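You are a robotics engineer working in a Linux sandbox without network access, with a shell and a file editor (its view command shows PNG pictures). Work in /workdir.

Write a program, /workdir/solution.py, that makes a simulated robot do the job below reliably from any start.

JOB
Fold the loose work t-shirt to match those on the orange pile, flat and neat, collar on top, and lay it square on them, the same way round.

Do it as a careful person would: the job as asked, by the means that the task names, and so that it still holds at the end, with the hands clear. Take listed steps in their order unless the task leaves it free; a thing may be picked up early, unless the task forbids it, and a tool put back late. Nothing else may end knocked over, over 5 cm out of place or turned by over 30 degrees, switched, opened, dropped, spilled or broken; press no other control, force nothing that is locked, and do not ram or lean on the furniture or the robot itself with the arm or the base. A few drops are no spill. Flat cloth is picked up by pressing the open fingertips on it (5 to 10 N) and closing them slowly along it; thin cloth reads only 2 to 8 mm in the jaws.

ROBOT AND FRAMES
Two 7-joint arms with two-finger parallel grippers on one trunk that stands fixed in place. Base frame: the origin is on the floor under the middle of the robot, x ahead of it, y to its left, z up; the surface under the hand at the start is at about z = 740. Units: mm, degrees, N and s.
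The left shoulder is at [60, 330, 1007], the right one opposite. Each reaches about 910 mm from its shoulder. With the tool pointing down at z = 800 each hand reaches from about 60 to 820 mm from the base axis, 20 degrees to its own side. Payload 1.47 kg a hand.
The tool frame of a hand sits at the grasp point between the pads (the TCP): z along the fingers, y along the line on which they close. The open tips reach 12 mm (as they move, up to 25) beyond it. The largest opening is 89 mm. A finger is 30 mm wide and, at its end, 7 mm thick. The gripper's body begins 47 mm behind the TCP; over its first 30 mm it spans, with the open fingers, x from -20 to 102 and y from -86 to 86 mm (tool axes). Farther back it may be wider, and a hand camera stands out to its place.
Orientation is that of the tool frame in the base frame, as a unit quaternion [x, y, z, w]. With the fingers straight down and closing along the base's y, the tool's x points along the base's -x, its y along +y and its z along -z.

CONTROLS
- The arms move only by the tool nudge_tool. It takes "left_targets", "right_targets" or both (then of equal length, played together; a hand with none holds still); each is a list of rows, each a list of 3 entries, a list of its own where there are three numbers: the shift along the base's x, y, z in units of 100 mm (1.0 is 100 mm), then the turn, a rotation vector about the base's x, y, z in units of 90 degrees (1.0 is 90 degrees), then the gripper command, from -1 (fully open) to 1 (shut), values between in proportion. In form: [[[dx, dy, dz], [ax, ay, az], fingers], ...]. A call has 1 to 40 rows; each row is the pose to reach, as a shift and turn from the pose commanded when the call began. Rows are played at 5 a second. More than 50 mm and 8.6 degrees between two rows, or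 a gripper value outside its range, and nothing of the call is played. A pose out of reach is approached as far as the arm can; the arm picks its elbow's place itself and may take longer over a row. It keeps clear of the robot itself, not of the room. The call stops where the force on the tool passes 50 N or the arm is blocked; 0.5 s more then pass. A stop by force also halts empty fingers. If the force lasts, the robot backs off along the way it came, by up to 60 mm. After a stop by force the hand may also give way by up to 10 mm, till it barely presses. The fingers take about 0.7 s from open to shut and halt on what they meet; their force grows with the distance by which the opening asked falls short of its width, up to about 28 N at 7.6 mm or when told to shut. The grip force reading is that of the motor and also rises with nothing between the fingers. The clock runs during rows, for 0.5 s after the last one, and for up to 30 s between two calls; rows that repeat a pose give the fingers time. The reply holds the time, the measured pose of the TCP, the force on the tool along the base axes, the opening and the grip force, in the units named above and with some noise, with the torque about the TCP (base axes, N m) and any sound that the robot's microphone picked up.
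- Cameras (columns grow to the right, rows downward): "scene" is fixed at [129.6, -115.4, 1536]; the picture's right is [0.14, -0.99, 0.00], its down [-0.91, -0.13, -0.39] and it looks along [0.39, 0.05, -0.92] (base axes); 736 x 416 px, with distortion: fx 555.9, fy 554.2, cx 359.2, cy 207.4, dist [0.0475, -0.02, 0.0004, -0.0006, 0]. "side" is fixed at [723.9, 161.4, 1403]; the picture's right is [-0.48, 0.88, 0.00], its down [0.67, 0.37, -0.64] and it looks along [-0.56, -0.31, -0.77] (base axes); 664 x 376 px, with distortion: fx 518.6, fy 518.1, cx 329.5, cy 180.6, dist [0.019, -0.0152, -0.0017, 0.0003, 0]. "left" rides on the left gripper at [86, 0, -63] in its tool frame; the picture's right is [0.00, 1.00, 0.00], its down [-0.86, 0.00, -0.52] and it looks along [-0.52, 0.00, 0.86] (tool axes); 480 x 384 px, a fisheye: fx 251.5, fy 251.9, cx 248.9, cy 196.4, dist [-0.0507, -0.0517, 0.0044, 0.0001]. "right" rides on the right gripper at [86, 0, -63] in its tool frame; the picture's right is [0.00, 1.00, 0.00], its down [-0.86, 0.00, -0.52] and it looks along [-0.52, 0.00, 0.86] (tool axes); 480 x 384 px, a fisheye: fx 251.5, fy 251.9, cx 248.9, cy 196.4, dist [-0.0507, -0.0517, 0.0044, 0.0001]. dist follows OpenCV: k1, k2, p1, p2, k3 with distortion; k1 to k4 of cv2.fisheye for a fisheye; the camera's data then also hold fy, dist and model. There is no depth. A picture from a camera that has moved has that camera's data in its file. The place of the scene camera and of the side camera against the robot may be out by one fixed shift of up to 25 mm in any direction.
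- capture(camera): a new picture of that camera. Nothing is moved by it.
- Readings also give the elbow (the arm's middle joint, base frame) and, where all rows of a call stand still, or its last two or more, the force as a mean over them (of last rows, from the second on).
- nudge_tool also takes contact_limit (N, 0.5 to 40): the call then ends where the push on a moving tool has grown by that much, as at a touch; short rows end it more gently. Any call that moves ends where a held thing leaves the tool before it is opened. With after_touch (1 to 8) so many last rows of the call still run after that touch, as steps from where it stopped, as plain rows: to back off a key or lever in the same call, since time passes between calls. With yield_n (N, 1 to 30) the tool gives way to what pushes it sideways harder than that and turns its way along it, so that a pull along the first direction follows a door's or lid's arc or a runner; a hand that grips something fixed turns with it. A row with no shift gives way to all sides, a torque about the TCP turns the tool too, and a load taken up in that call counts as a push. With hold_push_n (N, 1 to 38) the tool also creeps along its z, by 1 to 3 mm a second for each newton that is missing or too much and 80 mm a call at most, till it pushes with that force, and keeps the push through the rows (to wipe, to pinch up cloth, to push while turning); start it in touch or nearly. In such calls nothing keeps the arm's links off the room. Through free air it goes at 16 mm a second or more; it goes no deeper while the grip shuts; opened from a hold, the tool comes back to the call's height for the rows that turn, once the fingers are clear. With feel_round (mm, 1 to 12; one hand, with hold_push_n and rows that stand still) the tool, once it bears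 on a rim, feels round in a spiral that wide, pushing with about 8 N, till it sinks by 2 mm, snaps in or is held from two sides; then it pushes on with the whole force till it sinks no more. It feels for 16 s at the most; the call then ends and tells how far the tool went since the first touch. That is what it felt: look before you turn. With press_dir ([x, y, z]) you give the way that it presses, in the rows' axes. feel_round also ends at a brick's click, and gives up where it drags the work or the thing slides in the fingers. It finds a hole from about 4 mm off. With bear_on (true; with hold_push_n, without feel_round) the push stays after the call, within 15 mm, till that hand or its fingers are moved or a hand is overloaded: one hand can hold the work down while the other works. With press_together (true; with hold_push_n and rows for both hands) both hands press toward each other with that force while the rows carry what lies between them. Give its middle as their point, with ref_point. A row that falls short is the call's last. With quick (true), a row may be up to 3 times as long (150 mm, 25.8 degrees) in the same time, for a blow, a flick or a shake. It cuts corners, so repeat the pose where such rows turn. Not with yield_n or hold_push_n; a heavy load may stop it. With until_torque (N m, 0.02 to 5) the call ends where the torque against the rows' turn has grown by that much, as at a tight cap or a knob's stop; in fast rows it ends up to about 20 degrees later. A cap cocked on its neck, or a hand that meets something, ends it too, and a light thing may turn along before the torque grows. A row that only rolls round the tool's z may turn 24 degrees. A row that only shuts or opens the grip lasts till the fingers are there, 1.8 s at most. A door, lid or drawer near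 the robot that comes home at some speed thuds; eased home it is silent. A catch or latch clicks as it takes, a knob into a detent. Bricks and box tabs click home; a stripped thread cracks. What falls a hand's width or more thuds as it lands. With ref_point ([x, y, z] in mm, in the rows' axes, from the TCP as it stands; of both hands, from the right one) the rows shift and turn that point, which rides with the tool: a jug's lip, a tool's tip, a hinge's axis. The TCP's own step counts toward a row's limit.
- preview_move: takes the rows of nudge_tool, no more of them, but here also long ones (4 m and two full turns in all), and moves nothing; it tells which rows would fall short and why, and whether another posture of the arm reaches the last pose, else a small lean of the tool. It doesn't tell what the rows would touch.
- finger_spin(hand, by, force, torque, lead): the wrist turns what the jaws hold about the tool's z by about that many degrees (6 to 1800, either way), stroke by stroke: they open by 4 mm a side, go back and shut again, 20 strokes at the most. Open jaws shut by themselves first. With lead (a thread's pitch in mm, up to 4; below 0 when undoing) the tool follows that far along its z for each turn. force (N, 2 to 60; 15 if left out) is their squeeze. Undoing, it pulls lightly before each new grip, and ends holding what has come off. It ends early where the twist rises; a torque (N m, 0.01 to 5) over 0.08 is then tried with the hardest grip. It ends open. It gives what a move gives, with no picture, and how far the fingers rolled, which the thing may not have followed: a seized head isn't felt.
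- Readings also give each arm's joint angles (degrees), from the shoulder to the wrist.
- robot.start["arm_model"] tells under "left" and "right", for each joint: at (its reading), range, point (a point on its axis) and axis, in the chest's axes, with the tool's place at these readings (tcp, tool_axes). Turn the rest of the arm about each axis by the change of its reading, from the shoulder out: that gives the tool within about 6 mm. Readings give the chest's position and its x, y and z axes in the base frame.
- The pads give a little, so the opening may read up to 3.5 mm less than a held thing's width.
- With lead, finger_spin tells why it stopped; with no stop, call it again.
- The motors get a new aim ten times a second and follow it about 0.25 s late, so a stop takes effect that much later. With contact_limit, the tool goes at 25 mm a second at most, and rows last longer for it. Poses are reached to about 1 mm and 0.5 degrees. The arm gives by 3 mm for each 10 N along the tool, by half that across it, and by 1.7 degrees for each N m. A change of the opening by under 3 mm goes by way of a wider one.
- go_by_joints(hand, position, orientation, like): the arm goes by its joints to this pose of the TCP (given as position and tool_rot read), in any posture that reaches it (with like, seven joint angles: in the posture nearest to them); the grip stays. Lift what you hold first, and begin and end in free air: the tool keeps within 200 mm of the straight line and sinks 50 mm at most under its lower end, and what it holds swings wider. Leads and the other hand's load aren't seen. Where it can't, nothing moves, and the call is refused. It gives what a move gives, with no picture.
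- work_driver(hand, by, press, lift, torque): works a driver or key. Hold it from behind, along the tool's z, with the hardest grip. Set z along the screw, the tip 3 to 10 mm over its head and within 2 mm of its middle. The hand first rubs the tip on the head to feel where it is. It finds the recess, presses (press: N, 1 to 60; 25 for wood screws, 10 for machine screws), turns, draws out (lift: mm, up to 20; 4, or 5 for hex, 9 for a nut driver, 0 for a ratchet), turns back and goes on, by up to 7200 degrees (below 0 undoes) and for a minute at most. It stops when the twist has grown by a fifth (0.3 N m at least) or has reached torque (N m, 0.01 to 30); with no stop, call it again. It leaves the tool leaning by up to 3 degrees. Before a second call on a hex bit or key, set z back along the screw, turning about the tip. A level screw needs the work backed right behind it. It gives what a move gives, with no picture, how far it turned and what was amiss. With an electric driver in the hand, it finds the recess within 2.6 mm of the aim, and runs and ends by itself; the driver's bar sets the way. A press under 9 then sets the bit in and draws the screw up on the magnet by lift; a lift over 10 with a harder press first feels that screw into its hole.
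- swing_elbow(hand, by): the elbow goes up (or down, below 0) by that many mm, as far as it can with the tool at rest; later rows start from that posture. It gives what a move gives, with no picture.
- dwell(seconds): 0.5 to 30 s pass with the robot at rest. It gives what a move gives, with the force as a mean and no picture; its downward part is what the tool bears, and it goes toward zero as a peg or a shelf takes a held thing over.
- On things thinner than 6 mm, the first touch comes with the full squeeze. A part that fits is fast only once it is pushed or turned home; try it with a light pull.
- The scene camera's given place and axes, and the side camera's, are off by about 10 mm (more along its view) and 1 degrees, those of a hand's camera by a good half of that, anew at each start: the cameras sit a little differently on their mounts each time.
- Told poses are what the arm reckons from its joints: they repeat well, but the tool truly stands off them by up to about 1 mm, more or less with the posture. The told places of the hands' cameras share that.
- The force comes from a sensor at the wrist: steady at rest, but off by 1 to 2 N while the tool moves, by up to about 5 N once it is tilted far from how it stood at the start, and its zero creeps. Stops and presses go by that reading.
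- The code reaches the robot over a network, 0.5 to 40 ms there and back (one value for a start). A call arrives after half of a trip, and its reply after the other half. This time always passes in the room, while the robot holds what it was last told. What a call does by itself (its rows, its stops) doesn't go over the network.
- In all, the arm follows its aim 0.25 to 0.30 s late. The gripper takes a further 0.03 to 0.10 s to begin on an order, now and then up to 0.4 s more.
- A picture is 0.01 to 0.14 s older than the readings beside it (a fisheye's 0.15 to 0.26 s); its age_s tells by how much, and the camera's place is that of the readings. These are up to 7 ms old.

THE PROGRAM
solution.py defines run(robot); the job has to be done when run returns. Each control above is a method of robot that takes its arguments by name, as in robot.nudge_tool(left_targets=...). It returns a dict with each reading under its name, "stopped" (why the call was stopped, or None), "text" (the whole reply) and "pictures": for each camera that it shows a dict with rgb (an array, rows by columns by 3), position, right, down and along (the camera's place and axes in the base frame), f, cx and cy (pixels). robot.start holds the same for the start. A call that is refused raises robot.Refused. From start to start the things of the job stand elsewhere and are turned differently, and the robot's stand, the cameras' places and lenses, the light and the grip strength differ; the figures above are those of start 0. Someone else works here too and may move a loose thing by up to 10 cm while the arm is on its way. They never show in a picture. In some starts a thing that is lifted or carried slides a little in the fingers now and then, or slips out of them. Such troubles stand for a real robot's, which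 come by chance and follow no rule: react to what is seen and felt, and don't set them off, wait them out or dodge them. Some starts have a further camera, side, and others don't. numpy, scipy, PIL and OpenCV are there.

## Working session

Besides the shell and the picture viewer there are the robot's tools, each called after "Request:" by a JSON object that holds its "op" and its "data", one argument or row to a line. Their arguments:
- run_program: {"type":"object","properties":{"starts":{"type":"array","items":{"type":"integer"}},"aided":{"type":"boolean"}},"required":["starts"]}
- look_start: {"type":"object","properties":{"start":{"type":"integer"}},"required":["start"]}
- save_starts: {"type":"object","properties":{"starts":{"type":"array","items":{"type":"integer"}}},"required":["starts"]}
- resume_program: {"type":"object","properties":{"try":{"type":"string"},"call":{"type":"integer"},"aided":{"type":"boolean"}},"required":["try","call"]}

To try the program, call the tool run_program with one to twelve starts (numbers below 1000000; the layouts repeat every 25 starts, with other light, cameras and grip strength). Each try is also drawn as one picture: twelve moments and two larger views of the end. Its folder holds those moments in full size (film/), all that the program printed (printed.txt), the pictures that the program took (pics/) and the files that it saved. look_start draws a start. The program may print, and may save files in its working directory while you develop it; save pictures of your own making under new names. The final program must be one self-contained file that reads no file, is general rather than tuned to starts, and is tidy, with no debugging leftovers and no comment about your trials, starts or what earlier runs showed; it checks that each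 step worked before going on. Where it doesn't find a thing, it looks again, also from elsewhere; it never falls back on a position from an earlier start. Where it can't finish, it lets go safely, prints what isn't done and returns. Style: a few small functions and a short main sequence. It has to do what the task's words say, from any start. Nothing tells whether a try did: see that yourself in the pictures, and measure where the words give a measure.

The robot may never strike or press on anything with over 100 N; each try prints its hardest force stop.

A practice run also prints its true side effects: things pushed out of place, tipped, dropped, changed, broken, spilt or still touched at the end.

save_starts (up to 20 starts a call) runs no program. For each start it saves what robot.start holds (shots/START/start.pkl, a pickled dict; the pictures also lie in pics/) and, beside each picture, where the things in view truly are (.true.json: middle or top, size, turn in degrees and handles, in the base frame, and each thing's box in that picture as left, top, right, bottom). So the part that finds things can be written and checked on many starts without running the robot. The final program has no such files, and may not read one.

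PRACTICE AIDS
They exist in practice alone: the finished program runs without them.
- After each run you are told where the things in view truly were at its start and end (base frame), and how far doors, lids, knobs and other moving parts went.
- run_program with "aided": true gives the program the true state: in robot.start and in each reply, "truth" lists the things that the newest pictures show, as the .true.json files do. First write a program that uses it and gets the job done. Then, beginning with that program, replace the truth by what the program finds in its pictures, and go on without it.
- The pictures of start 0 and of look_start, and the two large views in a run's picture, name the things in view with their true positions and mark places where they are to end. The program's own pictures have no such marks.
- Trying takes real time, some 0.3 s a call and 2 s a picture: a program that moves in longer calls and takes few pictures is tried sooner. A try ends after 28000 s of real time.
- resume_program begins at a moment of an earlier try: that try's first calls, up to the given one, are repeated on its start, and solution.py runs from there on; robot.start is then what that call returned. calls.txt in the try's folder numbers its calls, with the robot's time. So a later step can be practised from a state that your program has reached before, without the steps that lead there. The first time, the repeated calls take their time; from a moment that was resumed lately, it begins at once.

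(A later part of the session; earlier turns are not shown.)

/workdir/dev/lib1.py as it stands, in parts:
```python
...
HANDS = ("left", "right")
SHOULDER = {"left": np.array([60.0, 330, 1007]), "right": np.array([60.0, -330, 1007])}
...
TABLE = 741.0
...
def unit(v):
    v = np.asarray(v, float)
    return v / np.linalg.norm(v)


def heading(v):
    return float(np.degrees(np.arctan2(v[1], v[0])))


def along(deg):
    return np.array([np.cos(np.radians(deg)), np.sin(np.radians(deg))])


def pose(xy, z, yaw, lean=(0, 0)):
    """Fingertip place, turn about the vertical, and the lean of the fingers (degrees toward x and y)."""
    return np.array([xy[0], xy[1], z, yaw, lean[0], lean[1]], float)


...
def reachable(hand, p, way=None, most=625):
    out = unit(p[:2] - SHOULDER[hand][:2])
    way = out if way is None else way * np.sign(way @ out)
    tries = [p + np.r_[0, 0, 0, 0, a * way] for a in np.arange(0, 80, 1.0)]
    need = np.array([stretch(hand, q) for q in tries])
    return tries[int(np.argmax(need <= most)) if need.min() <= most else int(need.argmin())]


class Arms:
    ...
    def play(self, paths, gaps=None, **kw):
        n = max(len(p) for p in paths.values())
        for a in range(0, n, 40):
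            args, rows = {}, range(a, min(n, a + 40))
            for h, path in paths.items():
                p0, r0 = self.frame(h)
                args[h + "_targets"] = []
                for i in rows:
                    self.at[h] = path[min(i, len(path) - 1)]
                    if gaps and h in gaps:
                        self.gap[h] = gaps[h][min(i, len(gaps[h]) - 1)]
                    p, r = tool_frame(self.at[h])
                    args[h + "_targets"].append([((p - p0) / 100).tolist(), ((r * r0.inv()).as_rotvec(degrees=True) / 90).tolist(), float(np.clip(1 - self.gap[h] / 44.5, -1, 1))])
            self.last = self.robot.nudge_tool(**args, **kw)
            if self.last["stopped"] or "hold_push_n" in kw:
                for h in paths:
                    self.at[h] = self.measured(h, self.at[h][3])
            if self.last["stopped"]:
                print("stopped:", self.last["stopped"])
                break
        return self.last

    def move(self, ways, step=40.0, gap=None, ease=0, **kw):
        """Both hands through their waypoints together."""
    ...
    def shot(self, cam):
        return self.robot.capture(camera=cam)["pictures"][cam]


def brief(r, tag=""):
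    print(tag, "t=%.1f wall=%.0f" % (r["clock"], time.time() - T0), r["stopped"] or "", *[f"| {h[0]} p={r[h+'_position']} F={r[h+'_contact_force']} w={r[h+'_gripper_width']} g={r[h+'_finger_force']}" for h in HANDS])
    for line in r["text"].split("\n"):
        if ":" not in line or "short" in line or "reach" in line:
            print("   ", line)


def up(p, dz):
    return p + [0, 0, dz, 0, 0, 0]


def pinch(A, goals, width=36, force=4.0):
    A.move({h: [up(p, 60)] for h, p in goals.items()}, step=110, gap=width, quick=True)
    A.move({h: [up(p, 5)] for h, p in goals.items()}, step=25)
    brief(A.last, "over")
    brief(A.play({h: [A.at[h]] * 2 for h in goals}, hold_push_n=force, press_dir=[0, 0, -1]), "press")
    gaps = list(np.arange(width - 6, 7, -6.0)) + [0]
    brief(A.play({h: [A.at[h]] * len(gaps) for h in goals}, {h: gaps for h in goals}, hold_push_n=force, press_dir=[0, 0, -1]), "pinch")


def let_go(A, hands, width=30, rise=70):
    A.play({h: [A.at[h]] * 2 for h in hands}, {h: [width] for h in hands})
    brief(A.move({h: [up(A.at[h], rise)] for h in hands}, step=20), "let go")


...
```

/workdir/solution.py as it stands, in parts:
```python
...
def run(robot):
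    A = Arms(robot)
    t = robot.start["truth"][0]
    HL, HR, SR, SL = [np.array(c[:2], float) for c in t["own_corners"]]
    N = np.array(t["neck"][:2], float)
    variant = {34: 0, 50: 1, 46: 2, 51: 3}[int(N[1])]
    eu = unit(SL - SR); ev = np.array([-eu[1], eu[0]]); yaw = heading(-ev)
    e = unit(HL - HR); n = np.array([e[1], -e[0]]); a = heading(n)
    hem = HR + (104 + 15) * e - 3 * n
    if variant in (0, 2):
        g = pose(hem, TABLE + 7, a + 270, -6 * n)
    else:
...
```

View /workdir/dev/m.png

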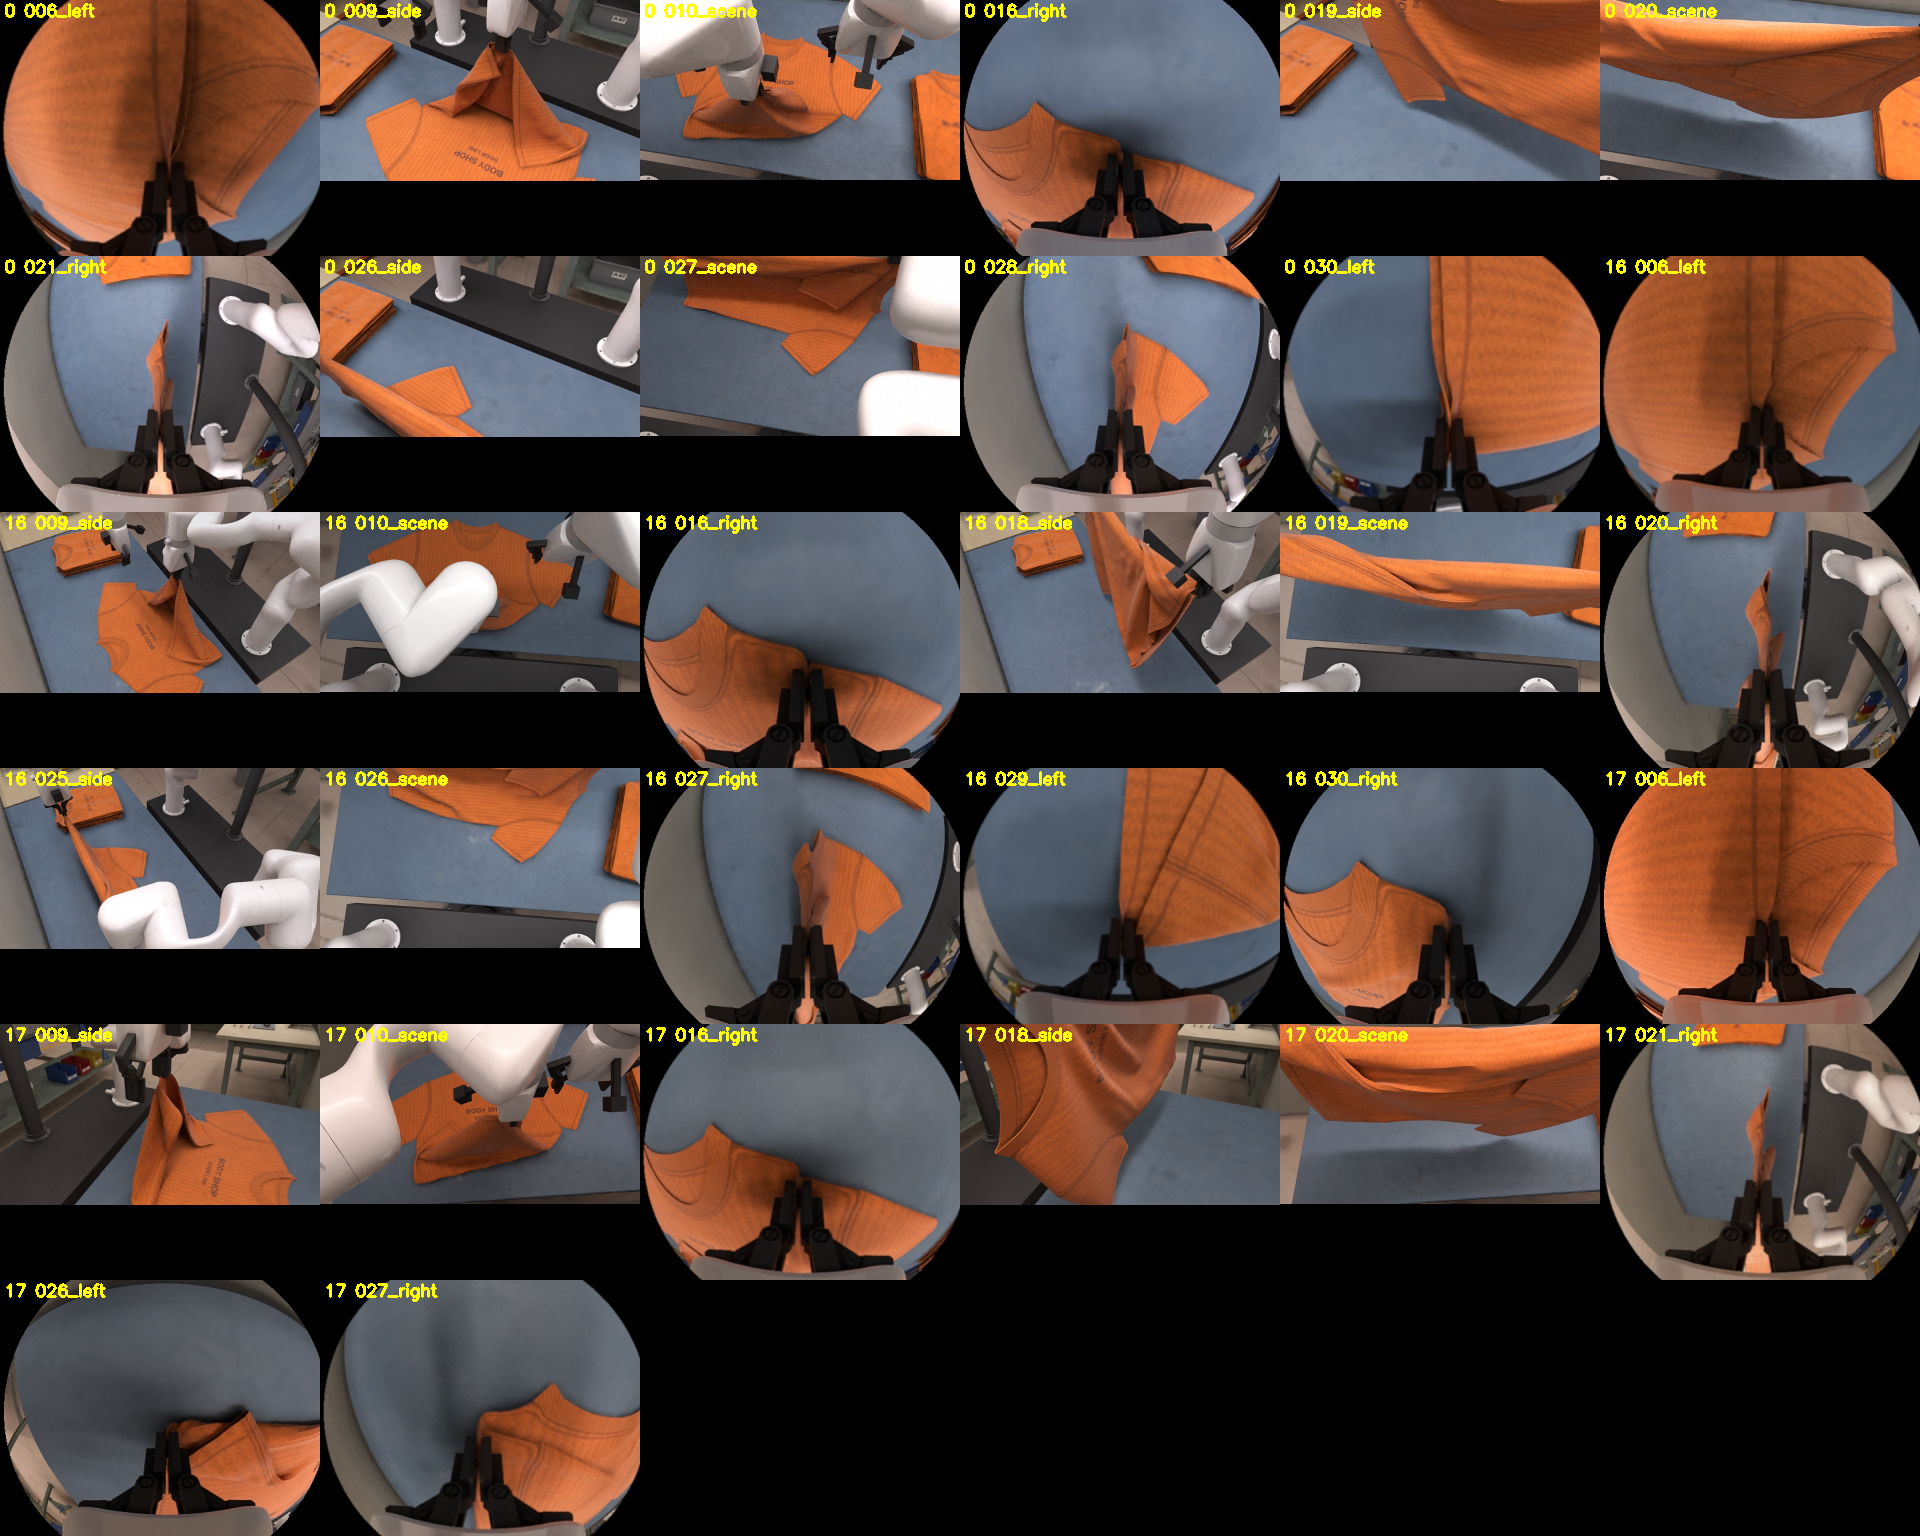

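```bash
cd /workdir; python3 - <<'E'
s=open('dev/lib1.py').read()
s=s.replace('''def brief(r, tag=""):
    print(tag,''','''LOG = []


def log(*a):
    LOG.append(" ".join(str(x) for x in a))
    open("log.txt", "w").write("\\n".join(LOG) + "\\n")


def truth(r, tag):
    for t in r.get("truth") or []:
        log("TRUTH", tag, {k: v for k, v in t.items() if k in ("name", "centre", "yaw", "corners", "own_corners", "neck", "top_z")})


def brief(r, tag=""):
    log(tag,''').replace('''            print("   ", line)''','''            log("   ", line)''').replace('print("stopped:", self.last["stopped"])','log("stopped:", self.last["stopped"])')
s=s.replace('''        return self.robot.capture(camera=cam)["pictures"][cam]''','''        self.seen = self.robot.capture(camera=cam)
        return self.seen["pictures"][cam]''')
s=s.replace('''    A.move({h: [up(p, 5)] for h, p in goals.items()}, step=25)
    brief(A.last, "over")
    brief(A.play({h: [A.at[h]] * 2 for h in goals}, hold_push_n=force, press_dir=[0, 0, -1]), "press")
    gaps = list(np.arange(width - 6, 7, -6.0)) + [0]
''','''    A.move({h: [up(p, 1)] for h, p in goals.items()}, step=25)
    brief(A.last, "over")
    gaps = [width] * 2 + list(np.arange(width - 6, 7, -6.0)) + [0]
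''')
open('dev/lib1.py','w').write(s)
E
cat > dev/e3.py <<'E'

NECKS = {(664, 34): 0, (664, 58): 1, (660, 46): 2, (677, 13): 3, (687, 39): 4, (715, 93): 5, (674, 164): 6, (686, 110): 7, (706, 20): 8, (693, 101): 9, (648, 1): 10, (730, 116): 11, (663, 6): 12, (670, 3): 13, (696, 66): 14, (661, 84): 15, (633, 50): 16, (668, 51): 17, (656, -3): 18, (695, 25): 19, (642, 100): 20, (646, 59): 21, (667, -31): 22, (739, 102): 23, (692, 32): 24}


def both(*ps):
    return {h: [p[h] for p in ps] for h in HANDS}


def run(robot):
    A = Arms(robot)
    t = robot.start["truth"][0]
    HL, HR, SR, SL = [np.array(c[:2], float) for c in t["own_corners"]]
    N = np.array(t["neck"][:2], float)
    lay = NECKS[(int(N[0]), int(N[1]))]
    v1, v2 = lay % 4, lay // 4 % 3
    log("layout", lay, "v1", v1, "v2", v2)
    A.move({"right": [pose((450, -540), 1120, -90)]}, step=110, quick=True)
    A.shot("right"); truth(A.seen, "pile")
    pile = max([x for x in A.seen["truth"] if "folded" in x["name"]], key=lambda x: x["centre"][2])
    eu = unit(SL - SR); ev = np.array([-eu[1], eu[0]]); yaw = heading(-ev)
    e = unit(HL - HR); n = np.array([e[1], -e[0]]); a = heading(n)
    hem = HR + (104 + 15) * e - 3 * n
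    g = pose(hem, TABLE + 6, a + 270, -6 * n)
    pinch(A, {"left": g}, 36, 2.5)
    A.shot("left")
    twist = (-90, -130, -90, -50)[v1]
    top = pose(N + 330 * ev - 20 * eu, TABLE + 285, yaw + 280 + twist)
    mid = (top + g) / 2 + [0, 0, 30, 0, 0, 0]
    brief(A.move({"left": [up(A.at["left"], 40) - np.r_[20 * n, 0, 0, 0, 0], mid, top]}, step=35, ease=1), "hem up")
    A.shot("side"); A.shot("left")
    sh = reachable("right", pose(N + 28 * ev - 136 * eu, TABLE + 2, yaw - 180), ev)
    pinch(A, {"right": sh}, 36, 5)
    x0, y0, D = 300, 60, 640
    lean = (50, 0, 50, 70)[v1]
    def pair(x, z, d=D, dz=0, yl=180, ll=lean):
        return {"left": pose((x + 15, y0 + d / 2), z, yl, (0, -ll)), "right": pose((x, y0 - d / 2), z + dz, -270)}
    first = {"left": up(A.at["left"], 10), "right": up(A.at["right"], 120) + [-20, 0, 0, 0, 0, 0]}
    yl = (180, 150, 120, 180)[v1]
    brief(A.move(both(first, pair(x0 + 30, TABLE + 400, D - 60, 0, yl, lean / 2), pair(x0, TABLE + 555, D, 0, (yl + 180) / 2)), step=40, ease=2), "hang")
    A.shot("side"); A.shot("scene"); A.shot("left")
    brief(A.move(both(pair(x0 + 20, TABLE + 520, D, 5), pair(x0 + 290, TABLE + 275, D, 35, 180, lean * .7)), step=35, ease=1), "phase 1")
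    brief(A.move(both(pair(x0 + 150, TABLE + 150, D, 15, 180, lean * .6), pair(x0 - 10, TABLE + 15, D, 0, 180, lean * .4)), step=35, ease=1), "phase 2")
    let_go(A, HANDS)
    A.move({"left": [pose((430, 260), 1100, 90, (0, 0))], "right": [pose((430, -200), 1100, -180, (0, 0))]}, step=110, gap=89, quick=True)
    A.shot("left"); A.shot("scene"); A.shot("right"); truth(A.seen, "strip")
    t = [x for x in A.seen["truth"] if "loose" in x["name"]][0]
    neck = np.array(t["neck"][:2], float)
    # step 2
    ym = neck[1] + 347
    near, far = x0 - 18, x0 - 18 + 284
    l0 = (0, 25, 0)[v2]
    goals = {"left": pose((far - 22, ym), TABLE + 8 + l0 * 0.2, 0, (-max(l0, 5), 0)), "right": pose((near + 22, ym), TABLE + 8, -180, (5, 0))}
    pinch(A, goals, 44, 7)
    A.shot("left"); A.shot("right")
    Wd = far - near - 44
    def edge(c, z, h, ll=0):
        # c: place of the left grip, h: where the collar half faces
        r = np.array(c) + Wd * along(h - 90)
        L = pose(c, z, h + 90, ll * along(h - 90))
        return {"left": reachable("left", L, most=630), "right": reachable("right", pose(r, z, h - 90, -8 * along(h - 90)))}
    c0 = A.at["left"][:2]
    brief(A.move(both(edge(c0, TABLE + 100, -90, l0), edge(c0, TABLE + 390, -90, l0)), step=35, ease=1), "half")
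    A.shot("side"); A.shot("scene"); A.shot("right")
    P = np.array(pile["centre"][:2], float); ph = pile["yaw"] + 90; ptop = pile["centre"][2] + 10
    f, l = along(ph), along(ph + 90)
    NL = P - f * (186 - 10) + l * Wd / 2
    Z = ptop + 385
    def limit(p, way):
        while np.linalg.norm(p - SHOULDER["left"][:2]) > 862:
            p = p + way
        return p
    brief(A.move(both(edge((560, 100), Z, -45, 25), edge((560, 0), Z, 0, 35)), step=40, ease=1), "turn")
    if v2 in (0, 1):
        land = limit(NL + f * 365, l); h = ph
    else:
        h = ph + 35; land = limit(NL + f * 420, l)
    log("pile", P, ph, "NL", NL, "land", land, "offset", (land - NL) @ f, (land - NL) @ l)
    brief(A.move(both(*[edge(np.array([560, 0]) * (1 - s) + land * s, Z, h * s, 35) for s in (.25, .5, .75, 1)]), step=35, ease=2), "over pile")
    A.shot("side"); A.shot("scene"); A.shot("right")
    off = (land - NL) @ l
    if v2 == 0:
        way = [edge(land - f * 20, ptop + 340, h, 35), edge(land - f * 190, ptop + 180, h, 35), edge(NL + l * off, ptop + 25, h, 35)]
        brief(A.move(both(*way), step=30, ease=1), "laid")
        A.shot("side"); A.shot("scene"); A.shot("right"); truth(A.seen, "laid")
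        brief(A.move(both(edge(NL + l * off / 2, ptop + 22, h, 35), edge(NL, ptop + 20, h, 35)), step=20, ease=1), "shifted")
    else:
        way = [edge(land + (NL - land) * s, z, hh, 35) for s, z, hh in ((.05, ptop + 340, h), (.4, ptop + 170, h), (.7, ptop + 50, (h + ph) / 2), (1, ptop + 20, ph))]
        brief(A.move(both(*way), step=25, ease=1), "laid")
    A.shot("side"); A.shot("left"); A.shot("right"); truth(A.seen, "placed")
    A.play({h: [A.at[h]] * 2 for h in HANDS}, {h: [36] for h in HANDS})
    A.move({"left": [A.at["left"] + [-10, 50, 60, 0, 0, 0]], "right": [up(A.at["right"], 80)]}, step=20)
    A.move({"left": [pose((400, 100), 1050, 90)], "right": [pose(P, 1150, -90)]}, step=110, gap=89, quick=True)
    A.shot("side"); A.shot("scene"); A.shot("left"); A.shot("right"); truth(A.seen, "end")
    brief(A.last, "end")
E
cat dev/lib1.py dev/e3.py > solution.py; python3 -c "import solution"
```

```text
(no output)
```

Request:
{"op": "run_program", "data": {
  "starts": [0,1,2,3,4,5,6,7,8,9,22,11],
  "aided": true
}}

```text
start 0: the program crashed; ended at 57 s after 39 calls; force stops 0; side effects: crew tee is still touched; picture: runs/008_start0/film.png
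truly, at the start (base frame, mm): loose work t-shirt middle [455.0, 51.0, 744.0], its own corners (two of the hem, then the upper outer ends) [[474.0, 364.0, 747.0], [642.0, -100.0, 746.0], [534.0, -328.0, 741.0], [531.0, 395.0, 741.0]], the middle of its top edge [664.0, 34.0, 742.0], 64% lying open
truly, at the end (base frame, mm): loose work t-shirt middle [586.0, -277.0, 1018.0], its own corners (two of the hem, then the upper outer ends) [[509.0, -127.0, 867.0], [555.0, -430.0, 877.0], [580.0, -318.0, 935.0], [584.0, -88.0, 877.0]], the middle of its top edge [599.0, -351.0, 839.0], 11% lying open
Traceback (most recent call last):
  File "solution.py", line 245, in run
    brief(A.move(both(*way), step=30, ease=1), "laid")
          ~~~~~~^^^^^^^^^^^^^^^^^^^^^^^^^^^^^
  File "solution.py", line 114, in move
    return self.play(paths, gaps, **kw)
           ~~~~~~~~~^^^^^^^^^^^^^^^^^^^
  File "solution.py", line 90, in play
    self.last = self.robot.nudge_tool(**args, **kw)
                ~~~~~~~~~~~~~~~~~~~~~^^^^^^^^^^^^^^
Refused: row 1 steps farther than a row can; nothing moved

start 1: the program ran to its end; ended at 76 s after 53 calls; force stops 0; side effects: none; picture: runs/008_start1/film.png
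truly, at the start (base frame, mm): loose work t-shirt middle [454.0, 44.0, 744.0], its own corners (two of the hem, then the upper outer ends) [[427.0, 357.0, 747.0], [662.0, -78.0, 746.0], [589.0, -320.0, 741.0], [478.0, 396.0, 741.0]], the middle of its top edge [664.0, 58.0, 742.0], 64% lying open
truly, at the end (base frame, mm): loose work t-shirt middle [435.0, -549.0, 791.0], its own corners (two of the hem, then the upper outer ends) [[388.0, -398.0, 745.0], [642.0, -617.0, 810.0], [532.0, -523.0, 804.0], [508.0, -440.0, 776.0]], the middle of its top edge [574.0, -439.0, 799.0], 33% lying open; folded orange t-shirt middle [532.0, -611.0, 789.0], turned -66.0 degrees; folded orange t-shirt middle [540.0, -605.0, 769.0], turned -71.0 degrees; folded orange t-shirt middle [544.0, -594.0, 749.0], turned -74.0 degrees

start 2: the program crashed; ended at 62 s after 39 calls; force stops 0; side effects: crew tee is still touched; picture: runs/008_start2/film.png
truly, at the start (base frame, mm): loose work t-shirt middle [451.0, 65.0, 744.0], its own corners (two of the hem, then the upper outer ends) [[474.0, 378.0, 747.0], [637.0, -88.0, 746.0], [526.0, -315.0, 741.0], [531.0, 409.0, 741.0]], the middle of its top edge [660.0, 46.0, 742.0], 64% lying open
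truly, at the end (base frame, mm): loose work t-shirt middle [633.0, -255.0, 1031.0], its own corners (two of the hem, then the upper outer ends) [[617.0, -111.0, 869.0], [614.0, -394.0, 865.0], [642.0, -279.0, 937.0], [630.0, -233.0, 921.0]], the middle of its top edge [647.0, -254.0, 860.0], 9% lying open
Traceback (most recent call last):
  File "solution.py", line 245, in run
    brief(A.move(both(*way), step=30, ease=1), "laid")
          ~~~~~~^^^^^^^^^^^^^^^^^^^^^^^^^^^^^
  File "solution.py", line 114, in move
    return self.play(paths, gaps, **kw)
           ~~~~~~~~~^^^^^^^^^^^^^^^^^^^
  File "solution.py", line 90, in play
    self.last = self.robot.nudge_tool(**args, **kw)
                ~~~~~~~~~~~~~~~~~~~~~^^^^^^^^^^^^^^
Refused: row 1 steps farther than a row can; nothing moved

start 3: the program crashed; ended at 65 s after 39 calls; force stops 0; side effects: crew tee is still touched; picture: runs/008_start3/film.png
truly, at the start (base frame, mm): loose work t-shirt middle [468.0, 4.0, 744.0], its own corners (two of the hem, then the upper outer ends) [[448.0, 318.0, 747.0], [672.0, -122.0, 746.0], [593.0, -362.0, 741.0], [501.0, 356.0, 741.0]], the middle of its top edge [677.0, 13.0, 742.0], 64% lying open
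truly, at the end (base frame, mm): loose work t-shirt middle [571.0, -274.0, 1031.0], its own corners (two of the hem, then the upper outer ends) [[555.0, -143.0, 866.0], [561.0, -406.0, 870.0], [565.0, -305.0, 931.0], [581.0, -260.0, 931.0]], the middle of its top edge [595.0, -267.0, 860.0], 8% lying open
Traceback (most recent call last):
  File "solution.py", line 245, in run
    brief(A.move(both(*way), step=30, ease=1), "laid")
          ~~~~~~^^^^^^^^^^^^^^^^^^^^^^^^^^^^^
  File "solution.py", line 114, in move
    return self.play(paths, gaps, **kw)
           ~~~~~~~~~^^^^^^^^^^^^^^^^^^^
  File "solution.py", line 90, in play
    self.last = self.robot.nudge_tool(**args, **kw)
                ~~~~~~~~~~~~~~~~~~~~~^^^^^^^^^^^^^^
Refused: row 1 steps farther than a row can; nothing moved

start 4: the program crashed; ended at 63 s after 39 calls; force stops 0; side effects: crew tee is still touched; picture: runs/008_start4/film.png
truly, at the start (base frame, mm): loose work t-shirt middle [478.0, 41.0, 744.0], its own corners (two of the hem, then the upper outer ends) [[474.0, 355.0, 747.0], [676.0, -96.0, 746.0], [584.0, -332.0, 741.0], [529.0, 390.0, 741.0]], the middle of its top edge [687.0, 39.0, 742.0], 64% lying open
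truly, at the end (base frame, mm): loose work t-shirt middle [625.0, -267.0, 1016.0], its own corners (two of the hem, then the upper outer ends) [[547.0, -120.0, 860.0], [624.0, -351.0, 878.0], [610.0, -325.0, 929.0], [609.0, -101.0, 877.0]], the middle of its top edge [648.0, -338.0, 835.0], 11% lying open
Traceback (most recent call last):
  File "solution.py", line 250, in run
    brief(A.move(both(*way), step=25, ease=1), "laid")
          ~~~~~~^^^^^^^^^^^^^^^^^^^^^^^^^^^^^
  File "solution.py", line 114, in move
    return self.play(paths, gaps, **kw)
           ~~~~~~~~~^^^^^^^^^^^^^^^^^^^
  File "solution.py", line 90, in play
    self.last = self.robot.nudge_tool(**args, **kw)
                ~~~~~~~~~~~~~~~~~~~~~^^^^^^^^^^^^^^
Refused: row 1 steps farther than a row can; nothing moved

start 5: the program crashed; ended at 66 s after 39 calls; force stops 0; side effects: crew tee is still touched; picture: runs/008_start5/film.png
truly, at the start (base frame, mm): loose work t-shirt middle [509.0, 132.0, 744.0], its own corners (two of the hem, then the upper outer ends) [[560.0, 442.0, 747.0], [680.0, -38.0, 746.0], [548.0, -254.0, 741.0], [620.0, 467.0, 741.0]], the middle of its top edge [715.0, 93.0, 742.0], 64% lying open
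truly, at the end (base frame, mm): loose work t-shirt middle [660.0, -247.0, 1020.0], its own corners (two of the hem, then the upper outer ends) [[636.0, -138.0, 858.0], [658.0, -380.0, 864.0], [658.0, -299.0, 937.0], [665.0, -167.0, 890.0]], the middle of its top edge [690.0, -265.0, 849.0], 9% lying open
Traceback (most recent call last):
  File "solution.py", line 250, in run
    brief(A.move(both(*way), step=25, ease=1), "laid")
          ~~~~~~^^^^^^^^^^^^^^^^^^^^^^^^^^^^^
  File "solution.py", line 114, in move
    return self.play(paths, gaps, **kw)
           ~~~~~~~~~^^^^^^^^^^^^^^^^^^^
  File "solution.py", line 90, in play
    self.last = self.robot.nudge_tool(**args, **kw)
                ~~~~~~~~~~~~~~~~~~~~~^^^^^^^^^^^^^^
Refused: row 1 steps farther than a row can; nothing moved

start 6: the program crashed; ended at 4 s after 4 calls; force stops 0; side effects: none; picture: runs/008_start6/film.png
truly, at the start (base frame, mm): loose work t-shirt middle [465.0, 151.0, 744.0], its own corners (two of the hem, then the upper outer ends) [[439.0, 464.0, 747.0], [671.0, 28.0, 746.0], [596.0, -213.0, 741.0], [492.0, 503.0, 741.0]], the middle of its top edge [674.0, 164.0, 742.0], 64% lying open
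truly, at the end (base frame, mm): loose work t-shirt middle [465.0, 151.0, 744.0], its own corners (two of the hem, then the upper outer ends) [[439.0, 464.0, 747.0], [671.0, 28.0, 746.0], [596.0, -213.0, 741.0], [492.0, 503.0, 741.0]], the middle of its top edge [674.0, 164.0, 742.0], 64% lying open; folded orange t-shirt middle [517.0, -470.0, 789.0], turned -92.0 degrees; folded orange t-shirt middle [527.0, -477.0, 769.0], turned -91.0 degrees; folded orange t-shirt middle [533.0, -475.0, 749.0], turned -94.0 degrees
Traceback (most recent call last):
  File "solution.py", line 186, in run
    pinch(A, {"left": g}, 36, 2.5)
    ~~~~~^^^^^^^^^^^^^^^^^^^^^^^^^
  File "solution.py", line 147, in pinch
    A.move({h: [up(p, 1)] for h, p in goals.items()}, step=25)
    ~~~~~~^^^^^^^^^^^^^^^^^^^^^^^^^^^^^^^^^^^^^^^^^^^^^^^^^^^^
  File "solution.py", line 114, in move
    return self.play(paths, gaps, **kw)
           ~~~~~~~~~^^^^^^^^^^^^^^^^^^^
  File "solution.py", line 90, in play
    self.last = self.robot.nudge_tool(**args, **kw)
                ~~~~~~~~~~~~~~~~~~~~~^^^^^^^^^^^^^^
Refused: row 1 steps farther than a row can; nothing moved

start 7: the program crashed; ended at 68 s after 39 calls; force stops 0; side effects: crew tee is still touched; picture: runs/008_start7/film.png
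truly, at the start (base frame, mm): loose work t-shirt middle [483.0, 162.0, 744.0], its own corners (two of the hem, then the upper outer ends) [[555.0, 467.0, 747.0], [642.0, -19.0, 746.0], [497.0, -226.0, 741.0], [616.0, 488.0, 741.0]], the middle of its top edge [686.0, 110.0, 742.0], 63% lying open
truly, at the end (base frame, mm): loose work t-shirt middle [682.0, -150.0, 935.0], its own corners (two of the hem, then the upper outer ends) [[619.0, -71.0, 859.0], [598.0, -242.0, 742.0], [745.0, -121.0, 741.0], [670.0, -136.0, 884.0]], the middle of its top edge [691.0, -139.0, 816.0], 10% lying open
Traceback (most recent call last):
  File "solution.py", line 250, in run
    brief(A.move(both(*way), step=25, ease=1), "laid")
          ~~~~~~^^^^^^^^^^^^^^^^^^^^^^^^^^^^^
  File "solution.py", line 114, in move
    return self.play(paths, gaps, **kw)
           ~~~~~~~~~^^^^^^^^^^^^^^^^^^^
  File "solution.py", line 90, in play
    self.last = self.robot.nudge_tool(**args, **kw)
                ~~~~~~~~~~~~~~~~~~~~~^^^^^^^^^^^^^^
Refused: row 1 steps farther than a row can; nothing moved

start 8: the program crashed; ended at 64 s after 39 calls; force stops 0; side effects: crew tee is still touched; picture: runs/008_start8/film.png
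truly, at the start (base frame, mm): loose work t-shirt middle [496.0, 30.0, 744.0], its own corners (two of the hem, then the upper outer ends) [[505.0, 343.0, 747.0], [689.0, -115.0, 746.0], [588.0, -347.0, 741.0], [561.0, 376.0, 741.0]], the middle of its top edge [706.0, 20.0, 742.0], 64% lying open; folded orange t-shirt middle [456.0, -574.0, 789.0], turned -83.0 degrees; folded orange t-shirt middle [465.0, -573.0, 769.0], turned -82.0 degrees; folded orange t-shirt middle [470.0, -565.0, 749.0], turned -84.0 degrees
truly, at the end (base frame, mm): loose work t-shirt middle [661.0, -251.0, 1031.0], its own corners (two of the hem, then the upper outer ends) [[611.0, -153.0, 866.0], [713.0, -410.0, 871.0], [694.0, -291.0, 920.0], [644.0, -238.0, 943.0]], the middle of its top edge [674.0, -241.0, 858.0], 9% lying open
Traceback (most recent call last):
  File "solution.py", line 250, in run
    brief(A.move(both(*way), step=25, ease=1), "laid")
          ~~~~~~^^^^^^^^^^^^^^^^^^^^^^^^^^^^^
  File "solution.py", line 114, in move
    return self.play(paths, gaps, **kw)
           ~~~~~~~~~^^^^^^^^^^^^^^^^^^^
  File "solution.py", line 90, in play
    self.last = self.robot.nudge_tool(**args, **kw)
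                ~~~~~~~~~~~~~~~~~~~~~^^^^^^^^^^^^^^
Refused: row 1 steps farther than a row can; nothing moved

start 9: the program crashed; ended at 59 s after 39 calls; force stops 0; side effects: crew tee is still touched; picture: runs/008_start9/film.png
truly, at the start (base frame, mm): loose work t-shirt middle [484.0, 118.0, 744.0], its own corners (two of the hem, then the upper outer ends) [[503.0, 431.0, 746.0], [671.0, -33.0, 746.0], [563.0, -262.0, 741.0], [560.0, 462.0, 741.0]], the middle of its top edge [693.0, 101.0, 742.0], 64% lying open
truly, at the end (base frame, mm): loose work t-shirt middle [751.0, -222.0, 1018.0], its own corners (two of the hem, then the upper outer ends) [[613.0, -109.0, 865.0], [808.0, -386.0, 879.0], [771.0, -275.0, 928.0], [680.0, -107.0, 871.0]], the middle of its top edge [784.0, -271.0, 843.0], 12% lying open
Traceback (most recent call last):
  File "solution.py", line 250, in run
    brief(A.move(both(*way), step=25, ease=1), "laid")
          ~~~~~~^^^^^^^^^^^^^^^^^^^^^^^^^^^^^
  File "solution.py", line 114, in move
    return self.play(paths, gaps, **kw)
           ~~~~~~~~~^^^^^^^^^^^^^^^^^^^
  File "solution.py", line 90, in play
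    self.last = self.robot.nudge_tool(**args, **kw)
                ~~~~~~~~~~~~~~~~~~~~~^^^^^^^^^^^^^^
Refused: row 1 steps farther than a row can; nothing moved

start 22: the program crashed; ended at 66 s after 39 calls; force stops 1, the hardest at 50 N; side effects: crew tee is still touched; picture: runs/008_start22/film.png
truly, at the start (base frame, mm): loose work t-shirt middle [458.0, -18.0, 744.0], its own corners (two of the hem, then the upper outer ends) [[469.0, 296.0, 747.0], [648.0, -165.0, 746.0], [545.0, -396.0, 741.0], [526.0, 328.0, 741.0]], the middle of its top edge [667.0, -31.0, 742.0], 64% lying open
truly, at the end (base frame, mm): loose work t-shirt middle [668.0, -232.0, 1028.0], its own corners (two of the hem, then the upper outer ends) [[618.0, -107.0, 864.0], [705.0, -381.0, 865.0], [681.0, -270.0, 923.0], [669.0, -210.0, 918.0]], the middle of its top edge [684.0, -226.0, 857.0], 9% lying open
Traceback (most recent call last):
  File "solution.py", line 250, in run
    brief(A.move(both(*way), step=25, ease=1), "laid")
          ~~~~~~^^^^^^^^^^^^^^^^^^^^^^^^^^^^^
  File "solution.py", line 114, in move
    return self.play(paths, gaps, **kw)
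           ~~~~~~~~~^^^^^^^^^^^^^^^^^^^
  File "solution.py", line 90, in play
    self.last = self.robot.nudge_tool(**args, **kw)
                ~~~~~~~~~~~~~~~~~~~~~^^^^^^^^^^^^^^
Refused: row 1 steps farther than a row can; nothing moved

start 11: the program ran to its end; ended at 80 s after 49 calls; force stops 1, the hardest at 50 N; side effects: none; picture: runs/008_start11/film.png
truly, at the start (base frame, mm): loose work t-shirt middle [520.0, 122.0, 744.0], its own corners (two of the hem, then the upper outer ends) [[524.0, 436.0, 747.0], [715.0, -19.0, 746.0], [618.0, -253.0, 741.0], [579.0, 470.0, 741.0]], the middle of its top edge [730.0, 116.0, 742.0], 64% lying open
truly, at the end (base frame, mm): loose work t-shirt middle [897.0, -242.0, 794.0], its own corners (two of the hem, then the upper outer ends) [[898.0, -308.0, 742.0], [837.0, -349.0, 750.0], [922.0, -253.0, 767.0], [903.0, -128.0, 741.0]], the middle of its top edge [940.0, -339.0, 743.0], 11% lying open; folded orange t-shirt middle [544.0, -494.0, 789.0], turned -96.0 degrees; folded orange t-shirt middle [553.0, -505.0, 769.0], turned -94.0 degrees; folded orange t-shirt middle [559.0, -502.0, 749.0], turned -97.0 degrees
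```

```bash
cd /workdir; ls -ld --time-style=full-iso runs/*|tail -12 | cut -c 40-
```

```text
3 10:43:55.304307311 +0000 runs/008_start0
3 10:46:14.336301067 +0000 runs/008_start1
3 10:47:30.080297666 +0000 runs/008_start11
3 10:44:28.792305807 +0000 runs/008_start2
3 10:47:41.200297166 +0000 runs/008_start22
3 10:46:34.836300147 +0000 runs/008_start3
3 10:44:50.072304851 +0000 runs/008_start4
3 10:43:23.532308738 +0000 runs/008_start5
3 10:29:45.708345465 +0000 runs/008_start6
3 10:44:00.464307079 +0000 runs/008_start7
3 10:44:39.460305328 +0000 runs/008_start8
3 10:42:31.336311082 +0000 runs/008_start9
```

```bash
cd /workdir; for s in 0 6; do echo == $s; grep -v TRUTH runs/008_start$s/log.txt | cut -c1-260 | tail -7; done;  for s in 22 11 1; do echo == $s; grep -v TRUTH runs/008_start$s/log.txt | cut -c1-330 | tail -9; done; for s in 0 1 2 3 4 5 7 8 9 11 22; do echo $s $(grep "TRUTH pile.*789" runs/008_start$s/log.txt | cut -c 45-) $(grep -h "TRUTH strip.*loose" runs/008_start$s/log.txt | sed 's/.*top_z//; s/\.0//g'); done
```

```text
== 0
over t=42.7 wall=595  | l p=[546.1, 68.9, 772.8] F=[0.1, 0.3, -0.1] w=44.4 g=0.0 | r p=[301.8, 68.3, 774.0] F=[-0.2, 0.0, 0.3] w=44.4 g=0.1
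pinch t=46.9 wall=659  | l p=[547.3, 67.3, 768.7] F=[-0.1, 0.4, 6.4] w=2.2 g=23.8 | r p=[302.4, 69.0, 770.5] F=[-0.1, -1.0, 7.0] w=5.9 g=17.3
half t=50.1 wall=712  | l p=[543.7, 67.8, 1151.8] F=[-0.2, 0.0, -0.7] w=2.2 g=23.9 | r p=[301.7, 65.8, 1152.3] F=[0.3, -0.1, -0.7] w=5.5 g=28.1
turn t=54.5 wall=767  | l p=[560.4, 14.1, 1203.9] F=[-0.4, 1.1, -0.4] w=2.2 g=24.0 | r p=[559.4, -243.4, 1208.0] F=[0.1, 0.6, -0.7] w=5.2 g=28.1
pile [ 428. -577.] 3.0 NL [ 245.96088713 -466.37558413] land [ 604.70371213 -337.42371128] offset 365.00000000000176 109.99999999999953
over pile t=56.4 wall=784  | l p=[575.9, -120.6, 1204.3] F=[-0.5, -3.4, 0.0] w=2.2 g=24.1 | r p=[586.0, -410.2, 1209.4] F=[-0.2, 5.2, -0.2] w=5.2 g=28.0
    left hand out of reach, approached as far as the arm can: row 6 (row 6: joint 1 at its end (1 is at the shoulder); short by 35.0 mm and 3.0 degrees)
== 6
layout 6 v1 2 v2 1
== 22
phase 2 t=37.3 wall=573  | l p=[305.1, 389.0, 779.6] F=[0.3, -1.1, 0.2] w=3.1 g=5.5 | r p=[289.2, -259.5, 781.0] F=[0.4, 0.5, -0.2] w=3.1 g=27.6
let go t=39.7 wall=592  | l p=[304.5, 388.7, 849.4] F=[0.1, 0.0, -0.3] w=30.4 g=0.1 | r p=[289.5, -260.4, 851.2] F=[0.3, 0.2, -0.2] w=30.4 g=0.1
over t=46.0 wall=606  | l p=[545.4, 61.5, 774.9] F=[0.2, -0.2, 0.3] w=43.9 g=0.1 | r p=[302.3, 61.8, 775.1] F=[0.0, -0.1, -0.1] w=44.5 g=0.0
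pinch t=54.6 wall=753  | l p=[547.5, 61.4, 769.9] F=[-0.6, 0.2, 8.2] w=7.3 g=4.3 | r p=[302.8, 63.8, 770.5] F=[0.1, -0.5, 7.0] w=8.1 g=7.5
half t=58.0 wall=822  | l p=[544.1, 62.7, 1150.9] F=[-0.2, 0.0, -0.8] w=4.7 g=28.0 | r p=[301.3, 59.3, 1151.3] F=[0.1, -0.3, -0.8] w=6.8 g=4.0
turn t=63.2 wall=900  | l p=[560.4, 14.6, 1204.6] F=[1.1, -0.8, -1.0] w=3.9 g=26.7 | r p=[558.8, -242.7, 1208.3] F=[0.1, 0.3, -1.0] w=4.7 g=28.2
pile [ 421. -656.] -6.0 NL [ 258.50756201 -518.26036302] land [ 710.59662248 -234.96461402] offset 420.00000000000966 329.0000000000032
over pile t=66.0 wall=958  | l p=[625.9, -95.8, 1203.1] F=[0.5, -1.5, -0.6] w=3.9 g=27.1 | r p=[687.1, -352.8, 1207.3] F=[-0.7, 0.9, -0.8] w=4.4 g=27.6
    left hand out of reach, approached as far as the arm can: row 6 (row 6: joint 1 at its end (1 is at the shoulder); short by 7.0 mm and 1.0 degrees)
== 11
pinch t=59.1 wall=774  | l p=[547.9, 61.2, 769.0] F=[-0.2, 0.2, 7.6] w=8.5 g=4.2 | r p=[302.1, 65.2, 770.6] F=[0.0, 0.1, 7.0] w=5.9 g=16.7
half t=62.3 wall=826  | l p=[543.4, 62.4, 1150.9] F=[-0.2, 0.1, -0.9] w=2.3 g=19.2 | r p=[301.3, 58.4, 1151.9] F=[-0.1, 0.2, -0.8] w=5.2 g=27.6
turn t=67.3 wall=874  | l p=[560.8, 14.2, 1205.9] F=[-0.1, -0.6, -0.2] w=2.3 g=19.0 | r p=[560.4, -243.5, 1209.0] F=[0.0, 0.5, -0.9] w=4.9 g=28.0
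pile [ 544. -494.] -6.0 NL [ 381.50756201 -356.26036302] land [836.73247638 -43.12895716] offset 420.00000000001063 359.00000000000324
stopped: stopped in row 16 (right hand): the force on the tool passed its limit at 50 N (the readings are from after the stop); the commanded pose is now the measured one
over pile t=71.6 wall=915 stopped in row 16 (right hand): the force on the tool passed its limit at 50 N (the readings are from after the stop); the commanded pose is now the measured one | l p=[819.2, -28.3, 1192.8] F=[0.2, -0.2, 0.1] w=2.3 g=19.0 | r p=[918.4, -256.4, 1201.6] F=[-12.9, 0.8, -2.5] w=4.9 g=27.9
stopped: stopped in row 6 (right hand): the held thing left the tool; the commanded pose is now the measured one
laid t=73.4 wall=939 stopped in row 6 (right hand): the held thing left the tool; the commanded pose is now the measured one | l p=[776.2, -62.9, 1127.6] F=[-0.4, -0.9, -0.7] w=2.3 g=19.0 | r p=[891.2, -291.4, 1126.8] F=[-0.3, -0.4, 2.2] w=0.0 g=22.4
end t=79.5 wall=1028  | l p=[401.6, 102.1, 1075.0] F=[-0.1, -0.1, -0.3] w=88.7 g=0.0 | r p=[545.7, -492.9, 1173.8] F=[0.1, 0.2, 0.0] w=88.7 g=0.1
== 1
over t=44.4 wall=608  | l p=[546.6, 63.2, 774.4] F=[0.4, -0.2, -0.3] w=44.0 g=0.0 | r p=[301.8, 64.5, 775.8] F=[-0.3, -0.1, 0.1] w=44.0 g=0.2
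pinch t=52.3 wall=725  | l p=[548.3, 62.3, 769.4] F=[0.1, -0.8, 6.9] w=8.5 g=4.7 | r p=[302.5, 65.8, 769.6] F=[-0.8, -0.6, 6.8] w=8.0 g=6.4
half t=55.5 wall=780  | l p=[544.1, 64.3, 1150.1] F=[0.1, 0.0, -1.0] w=4.0 g=24.6 | r p=[301.8, 60.7, 1150.7] F=[-0.2, -0.2, -1.0] w=6.8 g=2.7
turn t=60.0 wall=827  | l p=[560.3, 13.4, 1204.7] F=[0.4, -0.4, -1.2] w=3.5 g=22.4 | r p=[560.3, -243.8, 1209.1] F=[-0.5, -0.3, -0.7] w=4.5 g=27.6
pile [ 534. -583.] 13.0 NL [ 335.51674208 -505.66697779] land [ 659.89361917 -288.12240395] offset 365.00000000000705 139.00000000000216
over pile t=63.0 wall=859  | l p=[648.6, -267.8, 1194.1] F=[1.0, -1.3, -0.9] w=3.2 g=22.2 | r p=[701.8, -521.6, 1206.3] F=[-1.2, 0.7, -0.1] w=4.5 g=27.9
laid t=67.5 wall=906  | l p=[301.2, -356.0, 844.0] F=[0.7, 0.3, -0.7] w=3.2 g=22.3 | r p=[358.9, -607.1, 848.7] F=[0.5, 0.0, 0.2] w=4.0 g=27.9
shifted t=69.9 wall=940  | l p=[330.9, -487.7, 836.3] F=[0.2, -0.9, -0.2] w=3.2 g=21.8 | r p=[390.5, -742.7, 843.7] F=[-0.1, 2.2, 1.0] w=4.5 g=27.8
end t=75.5 wall=981  | l p=[400.1, 99.9, 1074.4] F=[0.0, -0.1, -0.4] w=88.8 g=0.1 | r p=[533.1, -584.3, 1174.6] F=[0.1, -0.5, -0.2] w=88.8 g=0.1
0 'centre': [428.0, -577.0, 789.0], 'yaw': -87.0} ': 766, 'own_corners': [[487, 384, 742], [295, 362, 741], [454, -155, 746], [340, -136, 741]], 'neck': [407, -279, 742]}
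1 'centre': [534.0, -583.0, 789.0], 'yaw': -77.0} ': 768, 'own_corners': [[490, 382, 742], [320, 380, 741], [460, -162, 745], [337, -143, 741]], 'neck': [410, -283, 742]}
2 'centre': [461.0, -570.0, 789.0], 'yaw': -99.0} ': 774, 'own_corners': [[504, 383, 742], [348, 387, 742], [463, -167, 745], [343, -147, 741]], 'neck': [412, -284, 742]}
3 'centre': [402.0, -623.0, 789.0], 'yaw': -87.0} ': 763, 'own_corners': [[488, 381, 742], [355, 381, 742], [471, -168, 745], [348, -139, 741]], 'neck': [412, -286, 742]}
4 'centre': [460.0, -599.0, 789.0], 'yaw': -96.0} ': 764, 'own_corners': [[487, 385, 742], [354, 385, 741], [467, -169, 745], [342, -140, 741]], 'neck': [413, -284, 742]}
5 'centre': [548.0, -547.0, 789.0], 'yaw': -86.0} ': 764, 'own_corners': [[490, 382, 742], [334, 387, 742], [463, -165, 745], [345, -141, 741]], 'neck': [412, -285, 742]}
7 'centre': [515.0, -501.0, 789.0], 'yaw': -95.0} ': 763, 'own_corners': [[487, 380, 742], [350, 383, 741], [472, -171, 745], [350, -148, 741]], 'neck': [413, -287, 742]}
8 'centre': [456.0, -574.0, 789.0], 'yaw': -83.0} ': 766, 'own_corners': [[485, 383, 742], [354, 384, 742], [468, -168, 745], [342, -144, 741]], 'neck': [414, -285, 742]}
9 'centre': [555.0, -486.0, 789.0], 'yaw': -84.0} ': 771, 'own_corners': [[510, 379, 741], [302, 375, 742], [467, -162, 745], [342, -140, 741]], 'neck': [411, -282, 742]}
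11 'centre': [544.0, -494.0, 789.0], 'yaw': -96.0} ': 762, 'own_corners': [[488, 384, 742], [355, 383, 742], [471, -169, 745], [347, -139, 741]], 'neck': [413, -285, 742]}
22 'centre': [421.0, -656.0, 789.0], 'yaw': -96.0} ': 763, 'own_corners': [[490, 386, 742], [356, 386, 742], [468, -169, 745], [330, -136, 741]], 'neck': [412, -285, 742]}
```

```bash
cd /workdir; python3 dev/ov.py 8 4 2.0 745 200 700 -400 500 left:4
```

```text
(no output)
```

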